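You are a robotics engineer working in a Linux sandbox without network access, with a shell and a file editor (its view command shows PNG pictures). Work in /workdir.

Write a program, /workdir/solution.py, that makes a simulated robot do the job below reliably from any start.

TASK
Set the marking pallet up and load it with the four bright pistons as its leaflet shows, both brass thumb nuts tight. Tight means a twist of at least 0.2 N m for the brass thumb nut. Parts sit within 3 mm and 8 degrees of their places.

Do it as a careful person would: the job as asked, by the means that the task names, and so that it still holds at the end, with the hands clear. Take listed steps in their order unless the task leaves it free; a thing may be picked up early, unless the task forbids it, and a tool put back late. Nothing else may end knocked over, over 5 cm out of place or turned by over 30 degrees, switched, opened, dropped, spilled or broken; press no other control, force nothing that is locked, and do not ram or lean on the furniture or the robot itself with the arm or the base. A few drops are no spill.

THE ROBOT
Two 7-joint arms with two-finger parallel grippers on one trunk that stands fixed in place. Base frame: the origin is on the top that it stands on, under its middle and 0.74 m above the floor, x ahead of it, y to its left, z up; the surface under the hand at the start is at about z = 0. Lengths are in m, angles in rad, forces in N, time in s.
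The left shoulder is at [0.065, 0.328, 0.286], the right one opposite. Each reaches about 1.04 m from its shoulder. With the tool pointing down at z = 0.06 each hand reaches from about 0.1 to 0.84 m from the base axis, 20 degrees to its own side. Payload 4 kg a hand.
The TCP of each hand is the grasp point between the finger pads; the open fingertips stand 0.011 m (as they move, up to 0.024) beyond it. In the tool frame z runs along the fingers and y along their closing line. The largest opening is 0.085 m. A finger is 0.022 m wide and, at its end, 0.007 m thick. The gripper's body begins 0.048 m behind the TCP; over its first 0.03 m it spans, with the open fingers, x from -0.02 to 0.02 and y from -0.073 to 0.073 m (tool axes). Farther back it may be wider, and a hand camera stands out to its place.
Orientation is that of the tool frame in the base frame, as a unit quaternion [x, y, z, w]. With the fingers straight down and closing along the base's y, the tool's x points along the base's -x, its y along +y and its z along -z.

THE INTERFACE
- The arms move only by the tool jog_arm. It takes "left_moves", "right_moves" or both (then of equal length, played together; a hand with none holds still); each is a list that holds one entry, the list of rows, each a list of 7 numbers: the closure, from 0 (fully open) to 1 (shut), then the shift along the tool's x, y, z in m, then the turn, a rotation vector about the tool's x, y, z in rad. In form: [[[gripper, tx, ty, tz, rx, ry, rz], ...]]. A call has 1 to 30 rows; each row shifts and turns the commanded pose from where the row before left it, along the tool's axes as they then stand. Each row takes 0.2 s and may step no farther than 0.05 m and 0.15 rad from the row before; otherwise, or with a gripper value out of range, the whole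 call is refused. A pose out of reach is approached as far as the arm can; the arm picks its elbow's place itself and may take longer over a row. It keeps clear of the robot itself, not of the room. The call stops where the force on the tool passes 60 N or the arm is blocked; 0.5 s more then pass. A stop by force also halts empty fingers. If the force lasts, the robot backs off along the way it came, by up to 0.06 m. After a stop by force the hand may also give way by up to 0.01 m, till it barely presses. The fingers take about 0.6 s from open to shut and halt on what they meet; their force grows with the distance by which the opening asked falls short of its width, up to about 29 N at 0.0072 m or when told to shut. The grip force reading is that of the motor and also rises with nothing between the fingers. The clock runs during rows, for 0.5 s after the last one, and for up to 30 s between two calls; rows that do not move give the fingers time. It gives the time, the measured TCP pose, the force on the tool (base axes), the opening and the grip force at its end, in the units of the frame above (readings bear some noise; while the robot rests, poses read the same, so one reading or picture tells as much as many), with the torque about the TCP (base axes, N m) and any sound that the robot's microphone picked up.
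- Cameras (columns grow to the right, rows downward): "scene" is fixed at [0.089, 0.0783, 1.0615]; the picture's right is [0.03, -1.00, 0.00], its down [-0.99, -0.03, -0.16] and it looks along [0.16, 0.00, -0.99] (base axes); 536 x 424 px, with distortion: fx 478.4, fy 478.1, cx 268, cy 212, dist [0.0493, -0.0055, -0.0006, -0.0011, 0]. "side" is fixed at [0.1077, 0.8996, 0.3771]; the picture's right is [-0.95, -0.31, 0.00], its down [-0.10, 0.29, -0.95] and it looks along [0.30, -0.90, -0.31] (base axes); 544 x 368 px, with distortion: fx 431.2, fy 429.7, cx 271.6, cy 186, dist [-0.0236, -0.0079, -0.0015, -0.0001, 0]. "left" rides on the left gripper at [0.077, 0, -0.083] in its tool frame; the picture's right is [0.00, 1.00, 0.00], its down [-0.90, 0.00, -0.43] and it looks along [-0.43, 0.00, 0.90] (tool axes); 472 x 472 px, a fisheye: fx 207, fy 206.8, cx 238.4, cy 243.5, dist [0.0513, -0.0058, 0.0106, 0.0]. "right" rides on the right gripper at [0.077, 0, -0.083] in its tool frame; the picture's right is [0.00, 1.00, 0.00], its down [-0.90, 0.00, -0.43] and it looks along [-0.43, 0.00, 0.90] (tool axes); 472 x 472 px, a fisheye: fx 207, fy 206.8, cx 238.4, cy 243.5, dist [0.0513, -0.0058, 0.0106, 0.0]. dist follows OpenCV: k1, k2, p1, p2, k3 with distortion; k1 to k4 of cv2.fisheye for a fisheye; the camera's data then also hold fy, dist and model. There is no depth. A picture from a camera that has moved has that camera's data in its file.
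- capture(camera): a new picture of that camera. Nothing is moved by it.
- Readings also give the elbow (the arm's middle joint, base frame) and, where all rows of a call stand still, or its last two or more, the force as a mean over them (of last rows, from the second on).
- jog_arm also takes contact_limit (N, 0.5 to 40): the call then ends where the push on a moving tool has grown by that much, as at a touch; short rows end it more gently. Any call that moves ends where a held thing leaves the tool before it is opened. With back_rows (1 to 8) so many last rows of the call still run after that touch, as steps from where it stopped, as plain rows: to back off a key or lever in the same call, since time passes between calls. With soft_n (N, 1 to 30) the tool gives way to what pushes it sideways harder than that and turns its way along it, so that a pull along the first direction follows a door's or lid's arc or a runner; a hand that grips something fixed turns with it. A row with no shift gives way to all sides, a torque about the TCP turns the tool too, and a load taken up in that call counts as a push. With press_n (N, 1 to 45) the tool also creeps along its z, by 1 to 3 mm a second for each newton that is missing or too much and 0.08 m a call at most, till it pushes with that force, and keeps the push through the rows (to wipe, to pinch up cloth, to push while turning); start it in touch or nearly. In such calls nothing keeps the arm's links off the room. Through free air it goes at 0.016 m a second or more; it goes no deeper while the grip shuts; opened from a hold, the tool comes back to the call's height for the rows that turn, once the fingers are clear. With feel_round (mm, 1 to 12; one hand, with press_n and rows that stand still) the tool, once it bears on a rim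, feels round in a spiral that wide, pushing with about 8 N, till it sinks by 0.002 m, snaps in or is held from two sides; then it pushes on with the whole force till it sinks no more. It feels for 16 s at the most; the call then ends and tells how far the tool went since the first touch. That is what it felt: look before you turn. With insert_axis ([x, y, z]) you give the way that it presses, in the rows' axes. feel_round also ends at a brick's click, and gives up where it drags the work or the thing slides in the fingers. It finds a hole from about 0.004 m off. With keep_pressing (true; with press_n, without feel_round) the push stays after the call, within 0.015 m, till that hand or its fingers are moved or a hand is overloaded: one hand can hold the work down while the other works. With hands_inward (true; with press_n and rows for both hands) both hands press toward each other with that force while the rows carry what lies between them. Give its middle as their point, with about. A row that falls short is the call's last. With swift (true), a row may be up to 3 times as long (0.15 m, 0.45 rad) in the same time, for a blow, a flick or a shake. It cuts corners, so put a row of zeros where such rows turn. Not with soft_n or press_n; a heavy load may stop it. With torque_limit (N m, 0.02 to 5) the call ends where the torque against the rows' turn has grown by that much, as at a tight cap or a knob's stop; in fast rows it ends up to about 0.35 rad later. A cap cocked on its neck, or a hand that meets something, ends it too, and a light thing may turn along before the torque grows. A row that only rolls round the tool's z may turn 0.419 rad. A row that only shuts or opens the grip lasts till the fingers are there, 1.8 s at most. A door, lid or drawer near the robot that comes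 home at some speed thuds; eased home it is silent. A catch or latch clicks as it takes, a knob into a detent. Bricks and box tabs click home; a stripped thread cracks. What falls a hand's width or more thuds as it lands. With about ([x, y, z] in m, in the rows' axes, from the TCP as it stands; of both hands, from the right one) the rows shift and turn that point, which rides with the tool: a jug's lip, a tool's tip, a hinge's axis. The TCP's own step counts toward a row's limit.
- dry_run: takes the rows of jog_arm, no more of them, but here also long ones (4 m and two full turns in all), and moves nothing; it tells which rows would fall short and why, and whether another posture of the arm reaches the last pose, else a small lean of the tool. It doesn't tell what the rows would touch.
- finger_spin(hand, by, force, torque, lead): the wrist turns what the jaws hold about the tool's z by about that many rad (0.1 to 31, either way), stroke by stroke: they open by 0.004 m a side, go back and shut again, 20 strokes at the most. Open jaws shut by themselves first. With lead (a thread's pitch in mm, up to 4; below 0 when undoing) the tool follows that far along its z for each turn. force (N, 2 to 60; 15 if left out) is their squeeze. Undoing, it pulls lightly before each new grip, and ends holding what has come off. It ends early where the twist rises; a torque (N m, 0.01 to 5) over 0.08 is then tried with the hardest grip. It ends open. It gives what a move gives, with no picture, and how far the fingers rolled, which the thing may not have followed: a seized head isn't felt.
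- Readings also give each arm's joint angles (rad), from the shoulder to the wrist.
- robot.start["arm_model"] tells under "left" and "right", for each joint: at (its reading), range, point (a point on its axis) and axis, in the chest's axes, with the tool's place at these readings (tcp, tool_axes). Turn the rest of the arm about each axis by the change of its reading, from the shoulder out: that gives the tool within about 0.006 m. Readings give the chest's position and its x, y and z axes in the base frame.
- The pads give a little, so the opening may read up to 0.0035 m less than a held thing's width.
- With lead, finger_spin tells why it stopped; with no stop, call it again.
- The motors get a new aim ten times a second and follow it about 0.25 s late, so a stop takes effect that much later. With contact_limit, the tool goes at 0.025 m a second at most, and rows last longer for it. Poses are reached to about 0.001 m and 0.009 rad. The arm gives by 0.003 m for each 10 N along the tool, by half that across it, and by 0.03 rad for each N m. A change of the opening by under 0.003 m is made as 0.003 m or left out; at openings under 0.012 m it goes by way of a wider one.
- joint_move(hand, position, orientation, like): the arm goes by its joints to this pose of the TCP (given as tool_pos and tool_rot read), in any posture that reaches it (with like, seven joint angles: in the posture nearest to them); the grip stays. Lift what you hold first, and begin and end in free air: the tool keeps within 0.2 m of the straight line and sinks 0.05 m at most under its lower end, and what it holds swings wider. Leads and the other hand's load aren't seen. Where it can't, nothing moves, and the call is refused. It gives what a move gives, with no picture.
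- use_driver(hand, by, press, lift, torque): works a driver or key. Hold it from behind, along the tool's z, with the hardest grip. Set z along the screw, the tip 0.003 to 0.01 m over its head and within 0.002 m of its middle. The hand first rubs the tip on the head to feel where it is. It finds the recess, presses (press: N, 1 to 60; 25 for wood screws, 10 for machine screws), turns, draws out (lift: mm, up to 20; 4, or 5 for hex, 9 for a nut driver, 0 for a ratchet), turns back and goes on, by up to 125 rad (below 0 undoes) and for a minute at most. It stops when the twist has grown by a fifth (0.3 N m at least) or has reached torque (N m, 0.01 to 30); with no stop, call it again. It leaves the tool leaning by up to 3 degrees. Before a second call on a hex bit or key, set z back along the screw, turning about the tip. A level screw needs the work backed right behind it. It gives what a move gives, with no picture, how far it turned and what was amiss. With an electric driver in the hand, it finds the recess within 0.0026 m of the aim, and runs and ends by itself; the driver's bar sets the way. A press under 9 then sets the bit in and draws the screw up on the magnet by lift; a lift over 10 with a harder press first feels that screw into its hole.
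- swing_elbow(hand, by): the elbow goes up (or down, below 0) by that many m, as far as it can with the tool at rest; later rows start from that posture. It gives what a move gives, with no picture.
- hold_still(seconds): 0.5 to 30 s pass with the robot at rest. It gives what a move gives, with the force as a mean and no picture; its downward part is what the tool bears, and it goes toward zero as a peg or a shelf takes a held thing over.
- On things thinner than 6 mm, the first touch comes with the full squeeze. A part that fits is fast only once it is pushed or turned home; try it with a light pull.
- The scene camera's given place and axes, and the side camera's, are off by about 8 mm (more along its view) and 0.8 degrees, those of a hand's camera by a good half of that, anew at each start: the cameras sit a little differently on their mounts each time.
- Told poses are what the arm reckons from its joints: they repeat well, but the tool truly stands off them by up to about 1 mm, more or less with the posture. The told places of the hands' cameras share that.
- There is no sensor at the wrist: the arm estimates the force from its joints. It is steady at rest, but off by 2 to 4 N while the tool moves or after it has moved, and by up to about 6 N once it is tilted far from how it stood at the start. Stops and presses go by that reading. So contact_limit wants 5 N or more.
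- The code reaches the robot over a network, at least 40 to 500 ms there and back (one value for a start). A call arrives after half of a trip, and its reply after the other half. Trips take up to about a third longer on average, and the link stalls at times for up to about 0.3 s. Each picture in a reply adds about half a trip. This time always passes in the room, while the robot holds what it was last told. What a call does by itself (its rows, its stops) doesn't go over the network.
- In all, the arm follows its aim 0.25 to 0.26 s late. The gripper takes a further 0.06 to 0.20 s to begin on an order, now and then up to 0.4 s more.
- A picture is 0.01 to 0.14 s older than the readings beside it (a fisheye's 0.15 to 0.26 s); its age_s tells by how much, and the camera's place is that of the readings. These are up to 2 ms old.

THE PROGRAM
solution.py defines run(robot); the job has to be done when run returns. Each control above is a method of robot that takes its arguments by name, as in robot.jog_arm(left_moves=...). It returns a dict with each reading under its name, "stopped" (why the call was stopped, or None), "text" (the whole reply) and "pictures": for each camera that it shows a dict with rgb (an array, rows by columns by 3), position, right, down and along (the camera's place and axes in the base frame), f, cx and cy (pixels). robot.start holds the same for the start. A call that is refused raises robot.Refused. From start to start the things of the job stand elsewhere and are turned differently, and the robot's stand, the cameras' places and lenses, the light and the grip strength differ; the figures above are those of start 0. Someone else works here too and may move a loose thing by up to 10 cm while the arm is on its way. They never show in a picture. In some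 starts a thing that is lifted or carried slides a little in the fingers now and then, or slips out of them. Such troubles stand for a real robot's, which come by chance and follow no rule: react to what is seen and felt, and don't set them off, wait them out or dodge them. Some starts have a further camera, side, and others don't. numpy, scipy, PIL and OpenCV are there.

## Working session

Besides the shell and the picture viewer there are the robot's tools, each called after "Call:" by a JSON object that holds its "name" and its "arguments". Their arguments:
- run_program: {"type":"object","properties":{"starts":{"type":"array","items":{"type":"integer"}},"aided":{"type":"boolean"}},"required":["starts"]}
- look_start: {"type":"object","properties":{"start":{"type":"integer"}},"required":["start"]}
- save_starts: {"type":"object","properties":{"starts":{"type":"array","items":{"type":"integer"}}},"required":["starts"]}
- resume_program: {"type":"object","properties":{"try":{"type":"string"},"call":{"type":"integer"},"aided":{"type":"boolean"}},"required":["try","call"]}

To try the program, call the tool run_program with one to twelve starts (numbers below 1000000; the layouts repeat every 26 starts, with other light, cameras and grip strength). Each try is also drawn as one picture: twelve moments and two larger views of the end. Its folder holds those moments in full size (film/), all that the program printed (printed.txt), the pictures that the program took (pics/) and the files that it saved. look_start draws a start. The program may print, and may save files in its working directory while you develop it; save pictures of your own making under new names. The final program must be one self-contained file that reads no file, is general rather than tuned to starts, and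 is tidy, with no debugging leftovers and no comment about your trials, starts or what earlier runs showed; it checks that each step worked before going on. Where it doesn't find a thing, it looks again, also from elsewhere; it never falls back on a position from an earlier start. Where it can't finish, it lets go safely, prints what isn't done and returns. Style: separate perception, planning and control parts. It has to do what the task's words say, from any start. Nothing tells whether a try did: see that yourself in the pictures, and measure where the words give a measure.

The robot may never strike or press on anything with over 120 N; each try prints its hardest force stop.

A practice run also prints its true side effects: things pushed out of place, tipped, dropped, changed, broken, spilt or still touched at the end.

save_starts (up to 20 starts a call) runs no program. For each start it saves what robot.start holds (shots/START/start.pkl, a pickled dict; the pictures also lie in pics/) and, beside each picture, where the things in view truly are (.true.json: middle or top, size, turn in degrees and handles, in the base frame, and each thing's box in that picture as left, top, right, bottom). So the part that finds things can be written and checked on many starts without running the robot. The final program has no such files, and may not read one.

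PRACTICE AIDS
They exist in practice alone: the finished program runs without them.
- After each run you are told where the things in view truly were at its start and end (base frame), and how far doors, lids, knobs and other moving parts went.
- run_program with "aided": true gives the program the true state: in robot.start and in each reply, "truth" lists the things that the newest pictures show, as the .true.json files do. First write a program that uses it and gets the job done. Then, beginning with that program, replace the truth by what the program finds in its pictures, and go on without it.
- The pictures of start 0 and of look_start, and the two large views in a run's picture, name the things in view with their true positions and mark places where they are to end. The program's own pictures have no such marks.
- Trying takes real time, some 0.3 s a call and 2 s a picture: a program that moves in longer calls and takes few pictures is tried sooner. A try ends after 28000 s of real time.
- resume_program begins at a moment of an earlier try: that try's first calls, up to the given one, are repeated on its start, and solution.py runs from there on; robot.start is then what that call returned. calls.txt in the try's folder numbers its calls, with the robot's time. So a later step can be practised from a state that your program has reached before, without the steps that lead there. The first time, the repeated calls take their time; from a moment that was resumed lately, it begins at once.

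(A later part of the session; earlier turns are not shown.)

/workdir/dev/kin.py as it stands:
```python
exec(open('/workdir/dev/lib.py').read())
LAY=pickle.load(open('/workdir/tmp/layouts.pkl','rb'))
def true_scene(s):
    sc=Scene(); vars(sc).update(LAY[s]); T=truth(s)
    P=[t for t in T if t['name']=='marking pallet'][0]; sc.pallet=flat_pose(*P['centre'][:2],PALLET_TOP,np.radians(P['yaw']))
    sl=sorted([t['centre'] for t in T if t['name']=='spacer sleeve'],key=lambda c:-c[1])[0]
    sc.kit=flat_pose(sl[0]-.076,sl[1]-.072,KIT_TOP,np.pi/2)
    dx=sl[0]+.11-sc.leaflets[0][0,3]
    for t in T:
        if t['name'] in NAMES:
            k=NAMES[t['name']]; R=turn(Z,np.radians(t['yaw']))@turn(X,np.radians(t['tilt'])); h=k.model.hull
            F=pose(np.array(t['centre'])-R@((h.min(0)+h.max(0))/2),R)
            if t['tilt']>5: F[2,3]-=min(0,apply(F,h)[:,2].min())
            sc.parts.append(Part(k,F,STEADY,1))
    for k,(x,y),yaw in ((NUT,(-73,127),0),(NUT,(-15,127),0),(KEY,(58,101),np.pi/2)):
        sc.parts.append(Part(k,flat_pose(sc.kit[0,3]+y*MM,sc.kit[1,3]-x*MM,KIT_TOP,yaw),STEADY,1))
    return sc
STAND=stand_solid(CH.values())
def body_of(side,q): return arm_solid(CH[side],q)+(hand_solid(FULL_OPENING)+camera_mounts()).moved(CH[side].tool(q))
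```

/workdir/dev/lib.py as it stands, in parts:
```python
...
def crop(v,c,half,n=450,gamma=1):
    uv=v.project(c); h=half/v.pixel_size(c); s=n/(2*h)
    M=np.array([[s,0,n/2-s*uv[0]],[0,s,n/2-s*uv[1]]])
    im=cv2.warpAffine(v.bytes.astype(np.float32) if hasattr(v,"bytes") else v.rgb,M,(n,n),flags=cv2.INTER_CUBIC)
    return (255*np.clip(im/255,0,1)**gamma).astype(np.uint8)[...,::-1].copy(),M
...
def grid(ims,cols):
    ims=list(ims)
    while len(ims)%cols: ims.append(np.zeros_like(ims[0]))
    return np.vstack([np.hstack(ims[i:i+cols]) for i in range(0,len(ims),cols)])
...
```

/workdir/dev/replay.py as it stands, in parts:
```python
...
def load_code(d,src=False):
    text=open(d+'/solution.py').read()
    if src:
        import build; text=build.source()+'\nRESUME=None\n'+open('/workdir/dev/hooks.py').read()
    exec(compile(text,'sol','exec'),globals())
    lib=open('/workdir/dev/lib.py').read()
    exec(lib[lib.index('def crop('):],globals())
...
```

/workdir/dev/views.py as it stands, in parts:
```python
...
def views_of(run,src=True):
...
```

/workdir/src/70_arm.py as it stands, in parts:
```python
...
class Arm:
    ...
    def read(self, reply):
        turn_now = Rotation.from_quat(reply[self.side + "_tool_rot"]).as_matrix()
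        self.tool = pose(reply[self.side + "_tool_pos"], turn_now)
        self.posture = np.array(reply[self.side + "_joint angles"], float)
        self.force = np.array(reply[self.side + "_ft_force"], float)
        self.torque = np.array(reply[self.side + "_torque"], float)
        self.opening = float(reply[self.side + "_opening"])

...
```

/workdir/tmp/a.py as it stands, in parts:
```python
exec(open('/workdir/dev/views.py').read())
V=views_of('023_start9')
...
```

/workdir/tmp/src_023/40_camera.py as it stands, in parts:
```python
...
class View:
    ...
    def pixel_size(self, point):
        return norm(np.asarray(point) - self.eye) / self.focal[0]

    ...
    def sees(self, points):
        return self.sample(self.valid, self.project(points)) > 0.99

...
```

```bash
cd /workdir && cat dev/pic.py dev/lib.py dev/plan.py; tail -30 runs/025_start0/printed.txt | cut -c1-200 | head -5; ls runs/025_start0 | head -20
```

```text
"""python3 dev/pic.py run call1 call2 ... [--crop x0 y0 x1 y1] -> tmp/p.png"""
import sys; exec(open('/workdir/dev/replay.py').read())
a=sys.argv[1:]; box=None
if '--crop' in a: i=a.index('--crop'); box=[int(v) for v in a[i+1:i+5]]; a=a[:i]
d='/workdir/runs/'+a[0]; log=load_log(d); import re
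off=0
m=re.search(r'#(\d+)',open(d+'/printed.txt').read()); off=int(m.group(1))-1
ims=[]
for n in a[1:]:
    name,kw,r=log[int(n)-off]; im=cv2.imread(PICS[list(r['pictures'].values())[0]['rgb']])
    if box: im=im[box[1]:box[3],box[0]:box[2]]
    s=(1500//min(len(a)-1,3) if len(a)>2 else 900)/im.shape[1]; im=cv2.resize(im,None,fx=s,fy=s,interpolation=cv2.INTER_CUBIC)
    im=(255*(im/255.)**.75).astype(np.uint8); cv2.putText(im,n,(5,22),0,.7,(0,0,255),2); ims.append(im)
c=min(3,len(ims))
while len(ims)%c: ims.append(0*ims[0])
cv2.imwrite('/workdir/tmp/p.png',np.vstack([np.hstack(ims[i:i+c]) for i in range(0,len(ims),c)]))
import glob,pickle,sys,json,time
sys.path.insert(0,"/workdir"); from tools_truth import truth,start
for f in sorted(glob.glob('/workdir/src/*.py')): exec(compile(open(f).read(),f,'exec'))
np.set_printoptions(precision=3,suppress=True,linewidth=200)
def rec(f):
    d=pickle.load(open(f,'rb')); v=View(d['pic'],robot_of(d['r'],eye=d['pic']['position'])); v.tool=d['T']; v.op=d['op']; v.hand=hand_solid(d['op']).moved(d['T']); v.r=d['r']; return v
S0=start(0); CH={s:Chain(S0['arm_model'][s],S0['chest position']) for s in('left','right')}
def robot_of(r,eye):
    out=stand_solid(CH.values())
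    for s in CH:
        T=pose(r[s+'_tool_pos'],Rotation.from_quat(r[s+'_tool_rot']).as_matrix())
        out+=arm_solid(CH[s],np.array(r[s+'_joint angles']))+(hand_solid(r[s+'_opening'])+camera_mounts()).moved(T)
    return out[out.distances(np.array(eye,float))>.012]
def start_views(s):
    r=start(s); return [View(p,robot_of(r,p['position'])) for p in r['pictures'].values()]
def crop(v,c,half,n=450,gamma=1):
    uv=v.project(c); h=half/v.pixel_size(c); s=n/(2*h)
    M=np.array([[s,0,n/2-s*uv[0]],[0,s,n/2-s*uv[1]]])
    im=cv2.warpAffine(v.bytes.astype(np.float32) if hasattr(v,"bytes") else v.rgb,M,(n,n),flags=cv2.INTER_CUBIC)
    return (255*np.clip(im/255,0,1)**gamma).astype(np.uint8)[...,::-1].copy(),M
def overlay(v,model,F,blockers,half=None,n=450,gamma=.7,c=None):
    im,M=crop(v,apply(F,model.middle) if c is None else c,half or model.radius*1.15,n,gamma)
    e=find_edges(v,model,F,blockers,1.5)
    for p,h,t in zip(v.project(e.points)@M[:,:2].T+M[:,2],e.hits(),e.weights>.5):
        cv2.circle(im,(int(p[0]*8),int(p[1]*8)),12 if t else 8,((0,255,0) if t else (255,255,0)) if h>.5 else (255,0,255),-1,cv2.LINE_AA,3)
    return im
def grid(ims,cols):
    ims=list(ims)
    while len(ims)%cols: ims.append(np.zeros_like(ims[0]))
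    return np.vstack([np.hstack(ims[i:i+cols]) for i in range(0,len(ims),cols)])
def show(F): return '(%.1f %.1f %.1f) yaw %.1f tilt %.1f'%(*(F[:3,3]*1000),np.degrees(yaw_of(F)),np.degrees(tilt_of(F)))
def dims(make,x0,obs,free=None,rounds=4,spread=(3,3,3,3,3,10),prior=2.0):
    """obs: list of [frame, sights, spread?]; refine the sizes x and all frames"""
    x=np.array(x0,float); free=list(range(len(x))) if free is None else free
    for it in range(rounds):
        m=make(x); rows=[];res=[];W=[]; sp=[np.full(len(free),prior)]
        for k,o in enumerate(obs):
            s=o[2] if len(o)>2 else spread
            o[0]=fit_edges(m,o[0],o[1],s,(2,1.5) if it else (4,3,2,1.5)).frame
            sp.append(np.r_[np.array(s[:3])*MM,np.radians(s[3:])]+1e-7)
            for v,b in o[1]:
                e=find_edges(v,m,o[0],b,2 if it<2 else 1.5)
                if not len(e.points): continue
                J=np.zeros((len(e.points),len(free)+6*len(obs))); J[:,len(free)+6*k:len(free)+6*k+6]=e.jacobian(pose(apply(o[0],m.middle)))
                from scipy.spatial import cKDTree
                eye=apply(inverse(o[0]),v.eye)
                allp=lambda m:np.vstack([m.creases[0],m.solid.flanks(eye,m.spacing)[0]]+[k.points for k in m.marks])
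                P0=allp(m); idx=cKDTree(P0).query(apply(inverse(o[0]),e.points))[1]
                for j,i in enumerate(free):
                    for h in (1e-4,-1e-4):
                        y=x.copy(); y[i]+=h; P1=allp(make(y))
                        if len(P1)==len(P0): J[:,j]=(((P1-P0)[idx]@o[0][:3,:3].T)*e.slopes).sum(1)/h; break
                rows.append(J);res.append(e.offsets);W.append(e.found)
        sp=np.concatenate(sp); J=np.vstack(rows); r=np.concatenate(res); W=np.concatenate(W)
        st=robust_step(J,r,W,sp,0*sp,.8 if it<2 else .5); x[free]+=st[:len(free)]
        for k,o in enumerate(obs):
            A=pose(apply(o[0],m.middle)); o[0]=A@twist(st[len(free)+6*k:len(free)+6*k+6])@inverse(A)@o[0]
    sd=np.sqrt(np.diag(np.linalg.inv((J.T*W/.25)@J+np.diag(sp**-2.))))[:len(free)]
    print('dims',np.round(x,2),'\n  sd',np.round(sd,2),'res',np.median(np.abs(r-J@st)[W>.5]).round(3)); return x
NAMES={'blue spigot':BLUE_SPIGOT,'red spigot':RED_SPIGOT,'index pin':PIN,'wide bright piston':WIDE_PISTON,'narrow bright piston':NARROW_PISTON,'spacer sleeve':SLEEVE,'mask plate':MASK}
def bbox_centre(p):
    h=p.kind.model.hull; return apply(p.frame,(h.min(0)+h.max(0))/2)
def compare(parts,things):
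    things=[t for t in things if t['name'] in NAMES]; used=set()
    for p in sorted(parts,key=lambda p:p.kind.name):
        c=bbox_centre(p); m=[(norm(c-t['centre']),i) for i,t in enumerate(things) if NAMES[t['name']] is p.kind]
        txt=''
        if m:
            d,i=min(m); t=things[i]
            if d<.03:
                used.add(i); dy=wrap(np.degrees(yaw_of(p.frame))-t['yaw'],360/p.kind.symmetry) if p.kind.symmetry else 0
                txt='err %s yaw %.1f tilt %.1f'%(((c-t['centre'])*1000).round(1),dy,np.degrees(tilt_of(p.frame))-t['tilt'])
            else: txt='FALSE'
        print('   %-14s %s sc %.2f gr %.2f %s %s'%(p.kind.name,show(p.frame),p.score,p.grain*1000,'S' if p.spread==STEADY else 'L',txt+(' BORE %.2f'%p.bore if p.kind in PISTONS else '')))
    for i,t in enumerate(things):
        if i not in used: print('   MISSED',t['name'],t['centre'],t['tilt'])
def unpk(x):
    t,d=x
    if t=='V':
        v=View.__new__(View); vars(v).update(d); v.rgb=v.rgb.astype(np.float32); v.layers={}; v.open=None; v.blockers=Solid(); v.valid=(np.hypot(*(np.indices((472,472))-v.centre[::-1,None,None]))<=239).astype(np.float32); return v
    return Solid(**d) if t=='S' else d
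def load_obs(f): return [[[unpk(x) for x in r] for r in L] for L in pickle.load(open(f,'rb'))]
"""python3 dev/plan.py s1 s2 ...: plans the whole job on the true scene"""
exec(open('/workdir/dev/kin.py').read())
class R0:
    def __init__(s,n): s.start=start(n)
def fake(s):
    sc=true_scene(s); scout=Scout.__new__(Scout); scout.rig=Rig(R0(s)); scout.scene=sc
    sp=sc.ground.spots; sc.ground.bare[...,0]=(sp[...,1]<sc.bench_end)&(sp[...,1]>sc.bench_end-.8)&(sp[...,0]<.6)
    for a in scout.rig.arms: a.rest=a.posture=rest_posture(a.chain,sc.obstacles()+scout.rig.stand)
    scout.arm=scout.rig.arms[0]; scout.look_at=lambda *a,**k:None
    return sc,scout,Handler(scout)
def plan_job(s):
    sc,scout,h=fake(s); out=[]; t0=time.time()
    for _ in range(30):
        k=sc.next_kind()
        if not k: break
        if not sc.loose(k): out.append(k.name[:3]+':none'); sc.parts.append(Part(k,sc.pallet@sc.open_goals(k)[0],STEADY,1,goal=sc.open_goals(k)[0])); continue
        p=sc.loose(k)[0]; t=time.time()
        try: arm,st,T=h.choose(p)
        except Trouble as e: out.append(k.name[:3]+':FAIL'); p.goal=sc.open_goals(k)[0]; p.frame=sc.pallet@p.goal; continue
        scout.arm=arm; d=scout.planner(arm,p).placing(k,st.hold,T); arm.posture=d.entry
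        p.frame=d.tool@d.hold; p.goal=d.target.goal
        out.append('%s:%s%.1f/p%.0f%s%s%s'%(k.name[:3],arm.side[0],st.cost,180-np.degrees(tilt_of(st.hold)),'x'*int(k.width_in(st.hold)!=k.width),'' if p.goal is not None else '>'+show(p.frame),'(%.0fs)'%(time.time()-t) if time.time()-t>4 else ''))
    print(s,' '.join(out),'%.0fs'%(time.time()-t0),flush=True)
if __name__=='__main__' and len(sys.argv)>1:
    for s in sys.argv[1:]: plan_job(int(s))
    reply = getattr(self.robot, name)(**arguments)
  File "solution.py", line 2769, in call
    print('  #%d %s %s %s %s e%s F%s op %.1f t %.0f %s' % (DEV['n'], side[0], name[:5], opts or '', p.round(1), err, np.array(r[side + '_ft_force']), r[side + '_opening'] * 1000, r['time'], extra))
          ~~~~~~~~~~~~~~~~~~~~~~~~~~~~~~~~~~~~~~~~~~~~~~^~~~~~~~~~~~~~~~~~~~~~~~~~~~~~~~~~~~~~~~~~~~~~~~~~~~~~~~~~~~~~~~~~~~~~~~~~~~~~~~~~~~~~~~~~~~~~~~~~~~~~~~~~~~~~~~~~~~~~~~~~~~~~~~~~~~~~~~~~~~
calls.txt
film
film.png
log_00.pkl
log_01.pkl
log_02.pkl
log_03.pkl
log_04.pkl
log_05.pkl
log_06.pkl
log_07.pkl
log_08.pkl
log_09.pkl
log_10.pkl
log_11.pkl
log_12.pkl
log_13.pkl
log_14.pkl
log_15.pkl
log_16.pkl
```

```bash
cd /workdir && sed -n "690,730p" runs/025_start0/printed.txt | grep -v "joint " | cut -c1-150; python3 dev/pic.py 025_start0 335 338 347
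```

```text
     - wide piston (297.5 -579.2 46.0) yaw 178.2 tilt 180.0 sc 0.52 gr 1.83 S bore -0.0
     - wide piston (393.8 479.2 25.7) yaw 126.4 tilt 90.0 sc 0.60 gr 1.74 S bore 0.0
     - wide piston (-110.0 252.3 25.6) yaw 162.8 tilt 89.7 sc 0.62 gr 1.44 L bore -0.0
     - wide piston (586.9 -78.1 17.9) yaw -90.7 tilt 88.3 sc 0.55 gr 0.92 L bore 0.0
     - wide piston (475.4 -270.8 25.7) yaw -72.8 tilt 90.0 sc 0.67 gr 1.36 S bore 0.0
     - wide piston (394.3 -444.2 46.0) yaw -174.8 tilt 180.0 sc 0.59 gr 1.99 S bore 0.0
     focus wide piston (475.4 -270.8 25.7) yaw -72.8 tilt 90.0 sc 0.67 gr 1.36 S bore 0.0 d [0. 0. 0.] r [0. 0. 0.]
== PICK wide piston (431.2 -243.0 30.0) yaw 104.1 tilt 90.7 sc 0.98 gr 0.92 L bore -0.0 left cost 6.6 pitch 60 goal 2.8s
  #444 l jog_a  [ 502.4 -204.7  103.5] e[ 0.1 -0.1  0.2] F[ 0.  -1.3  2.4] op 77.9 t 1160 
  #445 capture
     - wide piston (431.2 -243.0 30.0) yaw 104.1 tilt 90.7 sc 0.98 gr 0.92 L bore -0.0
     focus wide piston (431.2 -243.0 30.0) yaw 104.1 tilt 90.7 sc 0.98 gr 0.92 L bore -0.0 d [0. 0. 0.] r [0. 0. 0.]
     update 4.5 s
the wide piston is not where it was seen
== STATE 445 wide piston
  #447 l jog_a  [ 514.4 -164.9  136.8] e[ 0.1  0.2 -0.2] F[1.1 0.6 2. ] op 85.3 t 1170 
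  #448 capture
  #450 l jog_a  [ 359.9 -263.   187.2] e[-0.1 -0.   0.2] F[ 0.5 -1.1  1.7] op 85.3 t 1176 
  #451 capture
     + wide piston (459.1 -240.4 -0.0) yaw -4.3 tilt 0.0 sc 0.55 gr 1.34 S bore 0.3
     update 4.9 s
  #453 l jog_a  [ 384.5 -260.4  133.3] e[-0.2 -0.1  0.4] F[0.  0.5 3.4] op 85.3 t 1188 
  #454 capture
     - wide piston (459.1 -240.4 -0.0) yaw -4.3 tilt 0.0 sc 0.55 gr 1.34 S bore 0.3
     focus wide piston (459.1 -240.4 -0.0) yaw -4.3 tilt 0.0 sc 0.55 gr 1.34 S bore 0.3 d [ 0. -0.  0.] r [0. 0. 0.]
     update 5.2 s
  #456 l jog_a  [499.5 -73.9 187. ] e[-0.4  0.5  0. ] F[ 0.7 -1.8  2. ] op 85.3 t 1199 
  #457 capture
     update 4.8 s
  #459 l jog_a  [ 565.2 -125.8  187. ] e[-0.4 -0.2  0. ] F[ 1.2 -2.5  3.5] op 85.3 t 1214 
  #460 capture
     + wide piston (503.1 -425.9 35.6) yaw 95.3 tilt 103.3 sc 0.68 gr 1.70 L bore 0.0
     update 3.5 s
```

View /workdir/tmp/p.png

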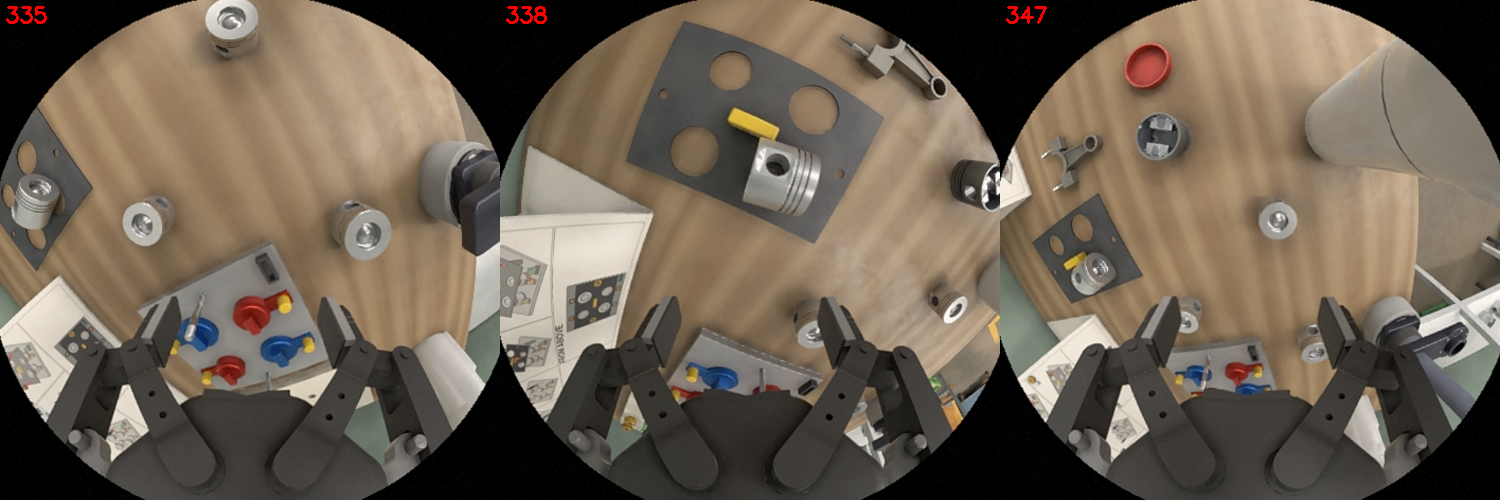

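```bash
cd /workdir && cat > tmp/z.py <<'E'
exec(open('/workdir/dev/views.py').read())
V=views_of('025_start0'); exec(open('/workdir/dev/lib.py').read().split("def crop")[1].join(["def crop",""]))
c=np.array([.455,-.238,.03])
near=sorted([n for n in V if 335<=n<=700 and V[n].sees(c)],key=lambda n:V[n].pixel_size(c))[:8]
ims=[]
for n in near:
    im,_=crop(V[n],c,.055,370,.8); cv2.putText(im,'%d %.2f'%(n,V[n].pixel_size(c)*1e3),(5,20),0,.6,(0,0,255),2); ims.append(im)
cv2.imwrite('/workdir/tmp/p.png',grid(ims,4))
E
python3 tmp/z.py
```

```text
(no output)
```

View /workdir/tmp/p.png

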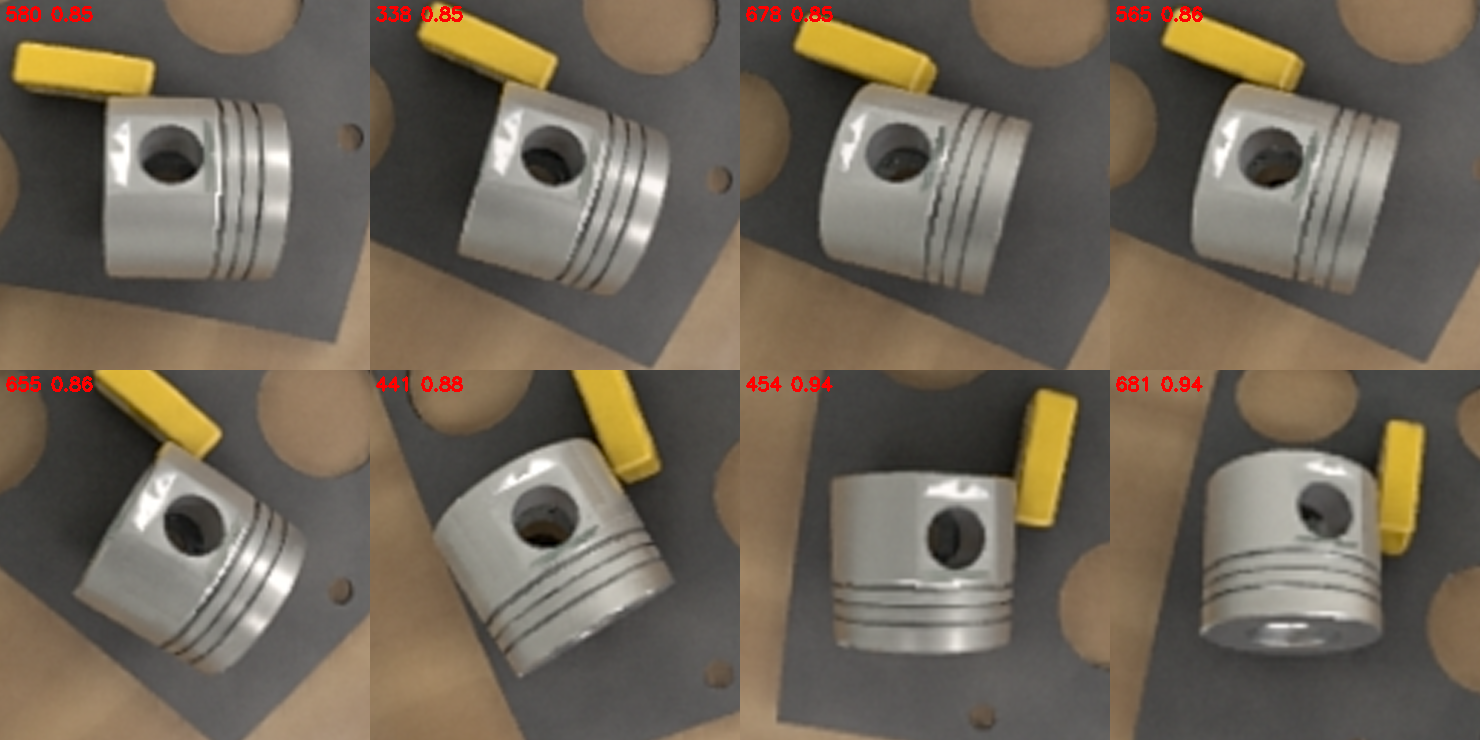

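```bash
cd /workdir && cp -r src tmp/src_025 && cat dev/sub.py dev/kin.py | head -60 && grep -n "\.face\|\.width\b\|width_in\|\.kind\b" src/*.py | grep -v "part.kind\|p.kind\|other.kind" | cut -c1-60 | wc -l
```

```text
def sub(f,a,b):
    f='/workdir/'+f; s=open(f).read(); assert s.count(a)==1,(f,a,s.count(a)); open(f,'w').write(s.replace(a,b))
def cut(f,a,b,new):
    f='/workdir/'+f; s=open(f).read(); assert s.count(a)==1,(f,a,s.count(a)); i=s.index(a); j=s.index(b,i+1) if b else len(s); open(f,'w').write(s[:i]+new+s[j:])
exec(open('/workdir/dev/lib.py').read())
LAY=pickle.load(open('/workdir/tmp/layouts.pkl','rb'))
def true_scene(s):
    sc=Scene(); vars(sc).update(LAY[s]); T=truth(s)
    P=[t for t in T if t['name']=='marking pallet'][0]; sc.pallet=flat_pose(*P['centre'][:2],PALLET_TOP,np.radians(P['yaw']))
    sl=sorted([t['centre'] for t in T if t['name']=='spacer sleeve'],key=lambda c:-c[1])[0]
    sc.kit=flat_pose(sl[0]-.076,sl[1]-.072,KIT_TOP,np.pi/2)
    dx=sl[0]+.11-sc.leaflets[0][0,3]
    for t in T:
        if t['name'] in NAMES:
            k=NAMES[t['name']]; R=turn(Z,np.radians(t['yaw']))@turn(X,np.radians(t['tilt'])); h=k.model.hull
            F=pose(np.array(t['centre'])-R@((h.min(0)+h.max(0))/2),R)
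            if t['tilt']>5: F[2,3]-=min(0,apply(F,h)[:,2].min())
            sc.parts.append(Part(k,F,STEADY,1))
    for k,(x,y),yaw in ((NUT,(-73,127),0),(NUT,(-15,127),0),(KEY,(58,101),np.pi/2)):
        sc.parts.append(Part(k,flat_pose(sc.kit[0,3]+y*MM,sc.kit[1,3]-x*MM,KIT_TOP,yaw),STEADY,1))
    return sc
STAND=stand_solid(CH.values())
def body_of(side,q): return arm_solid(CH[side],q)+(hand_solid(FULL_OPENING)+camera_mounts()).moved(CH[side].tool(q))
40
```

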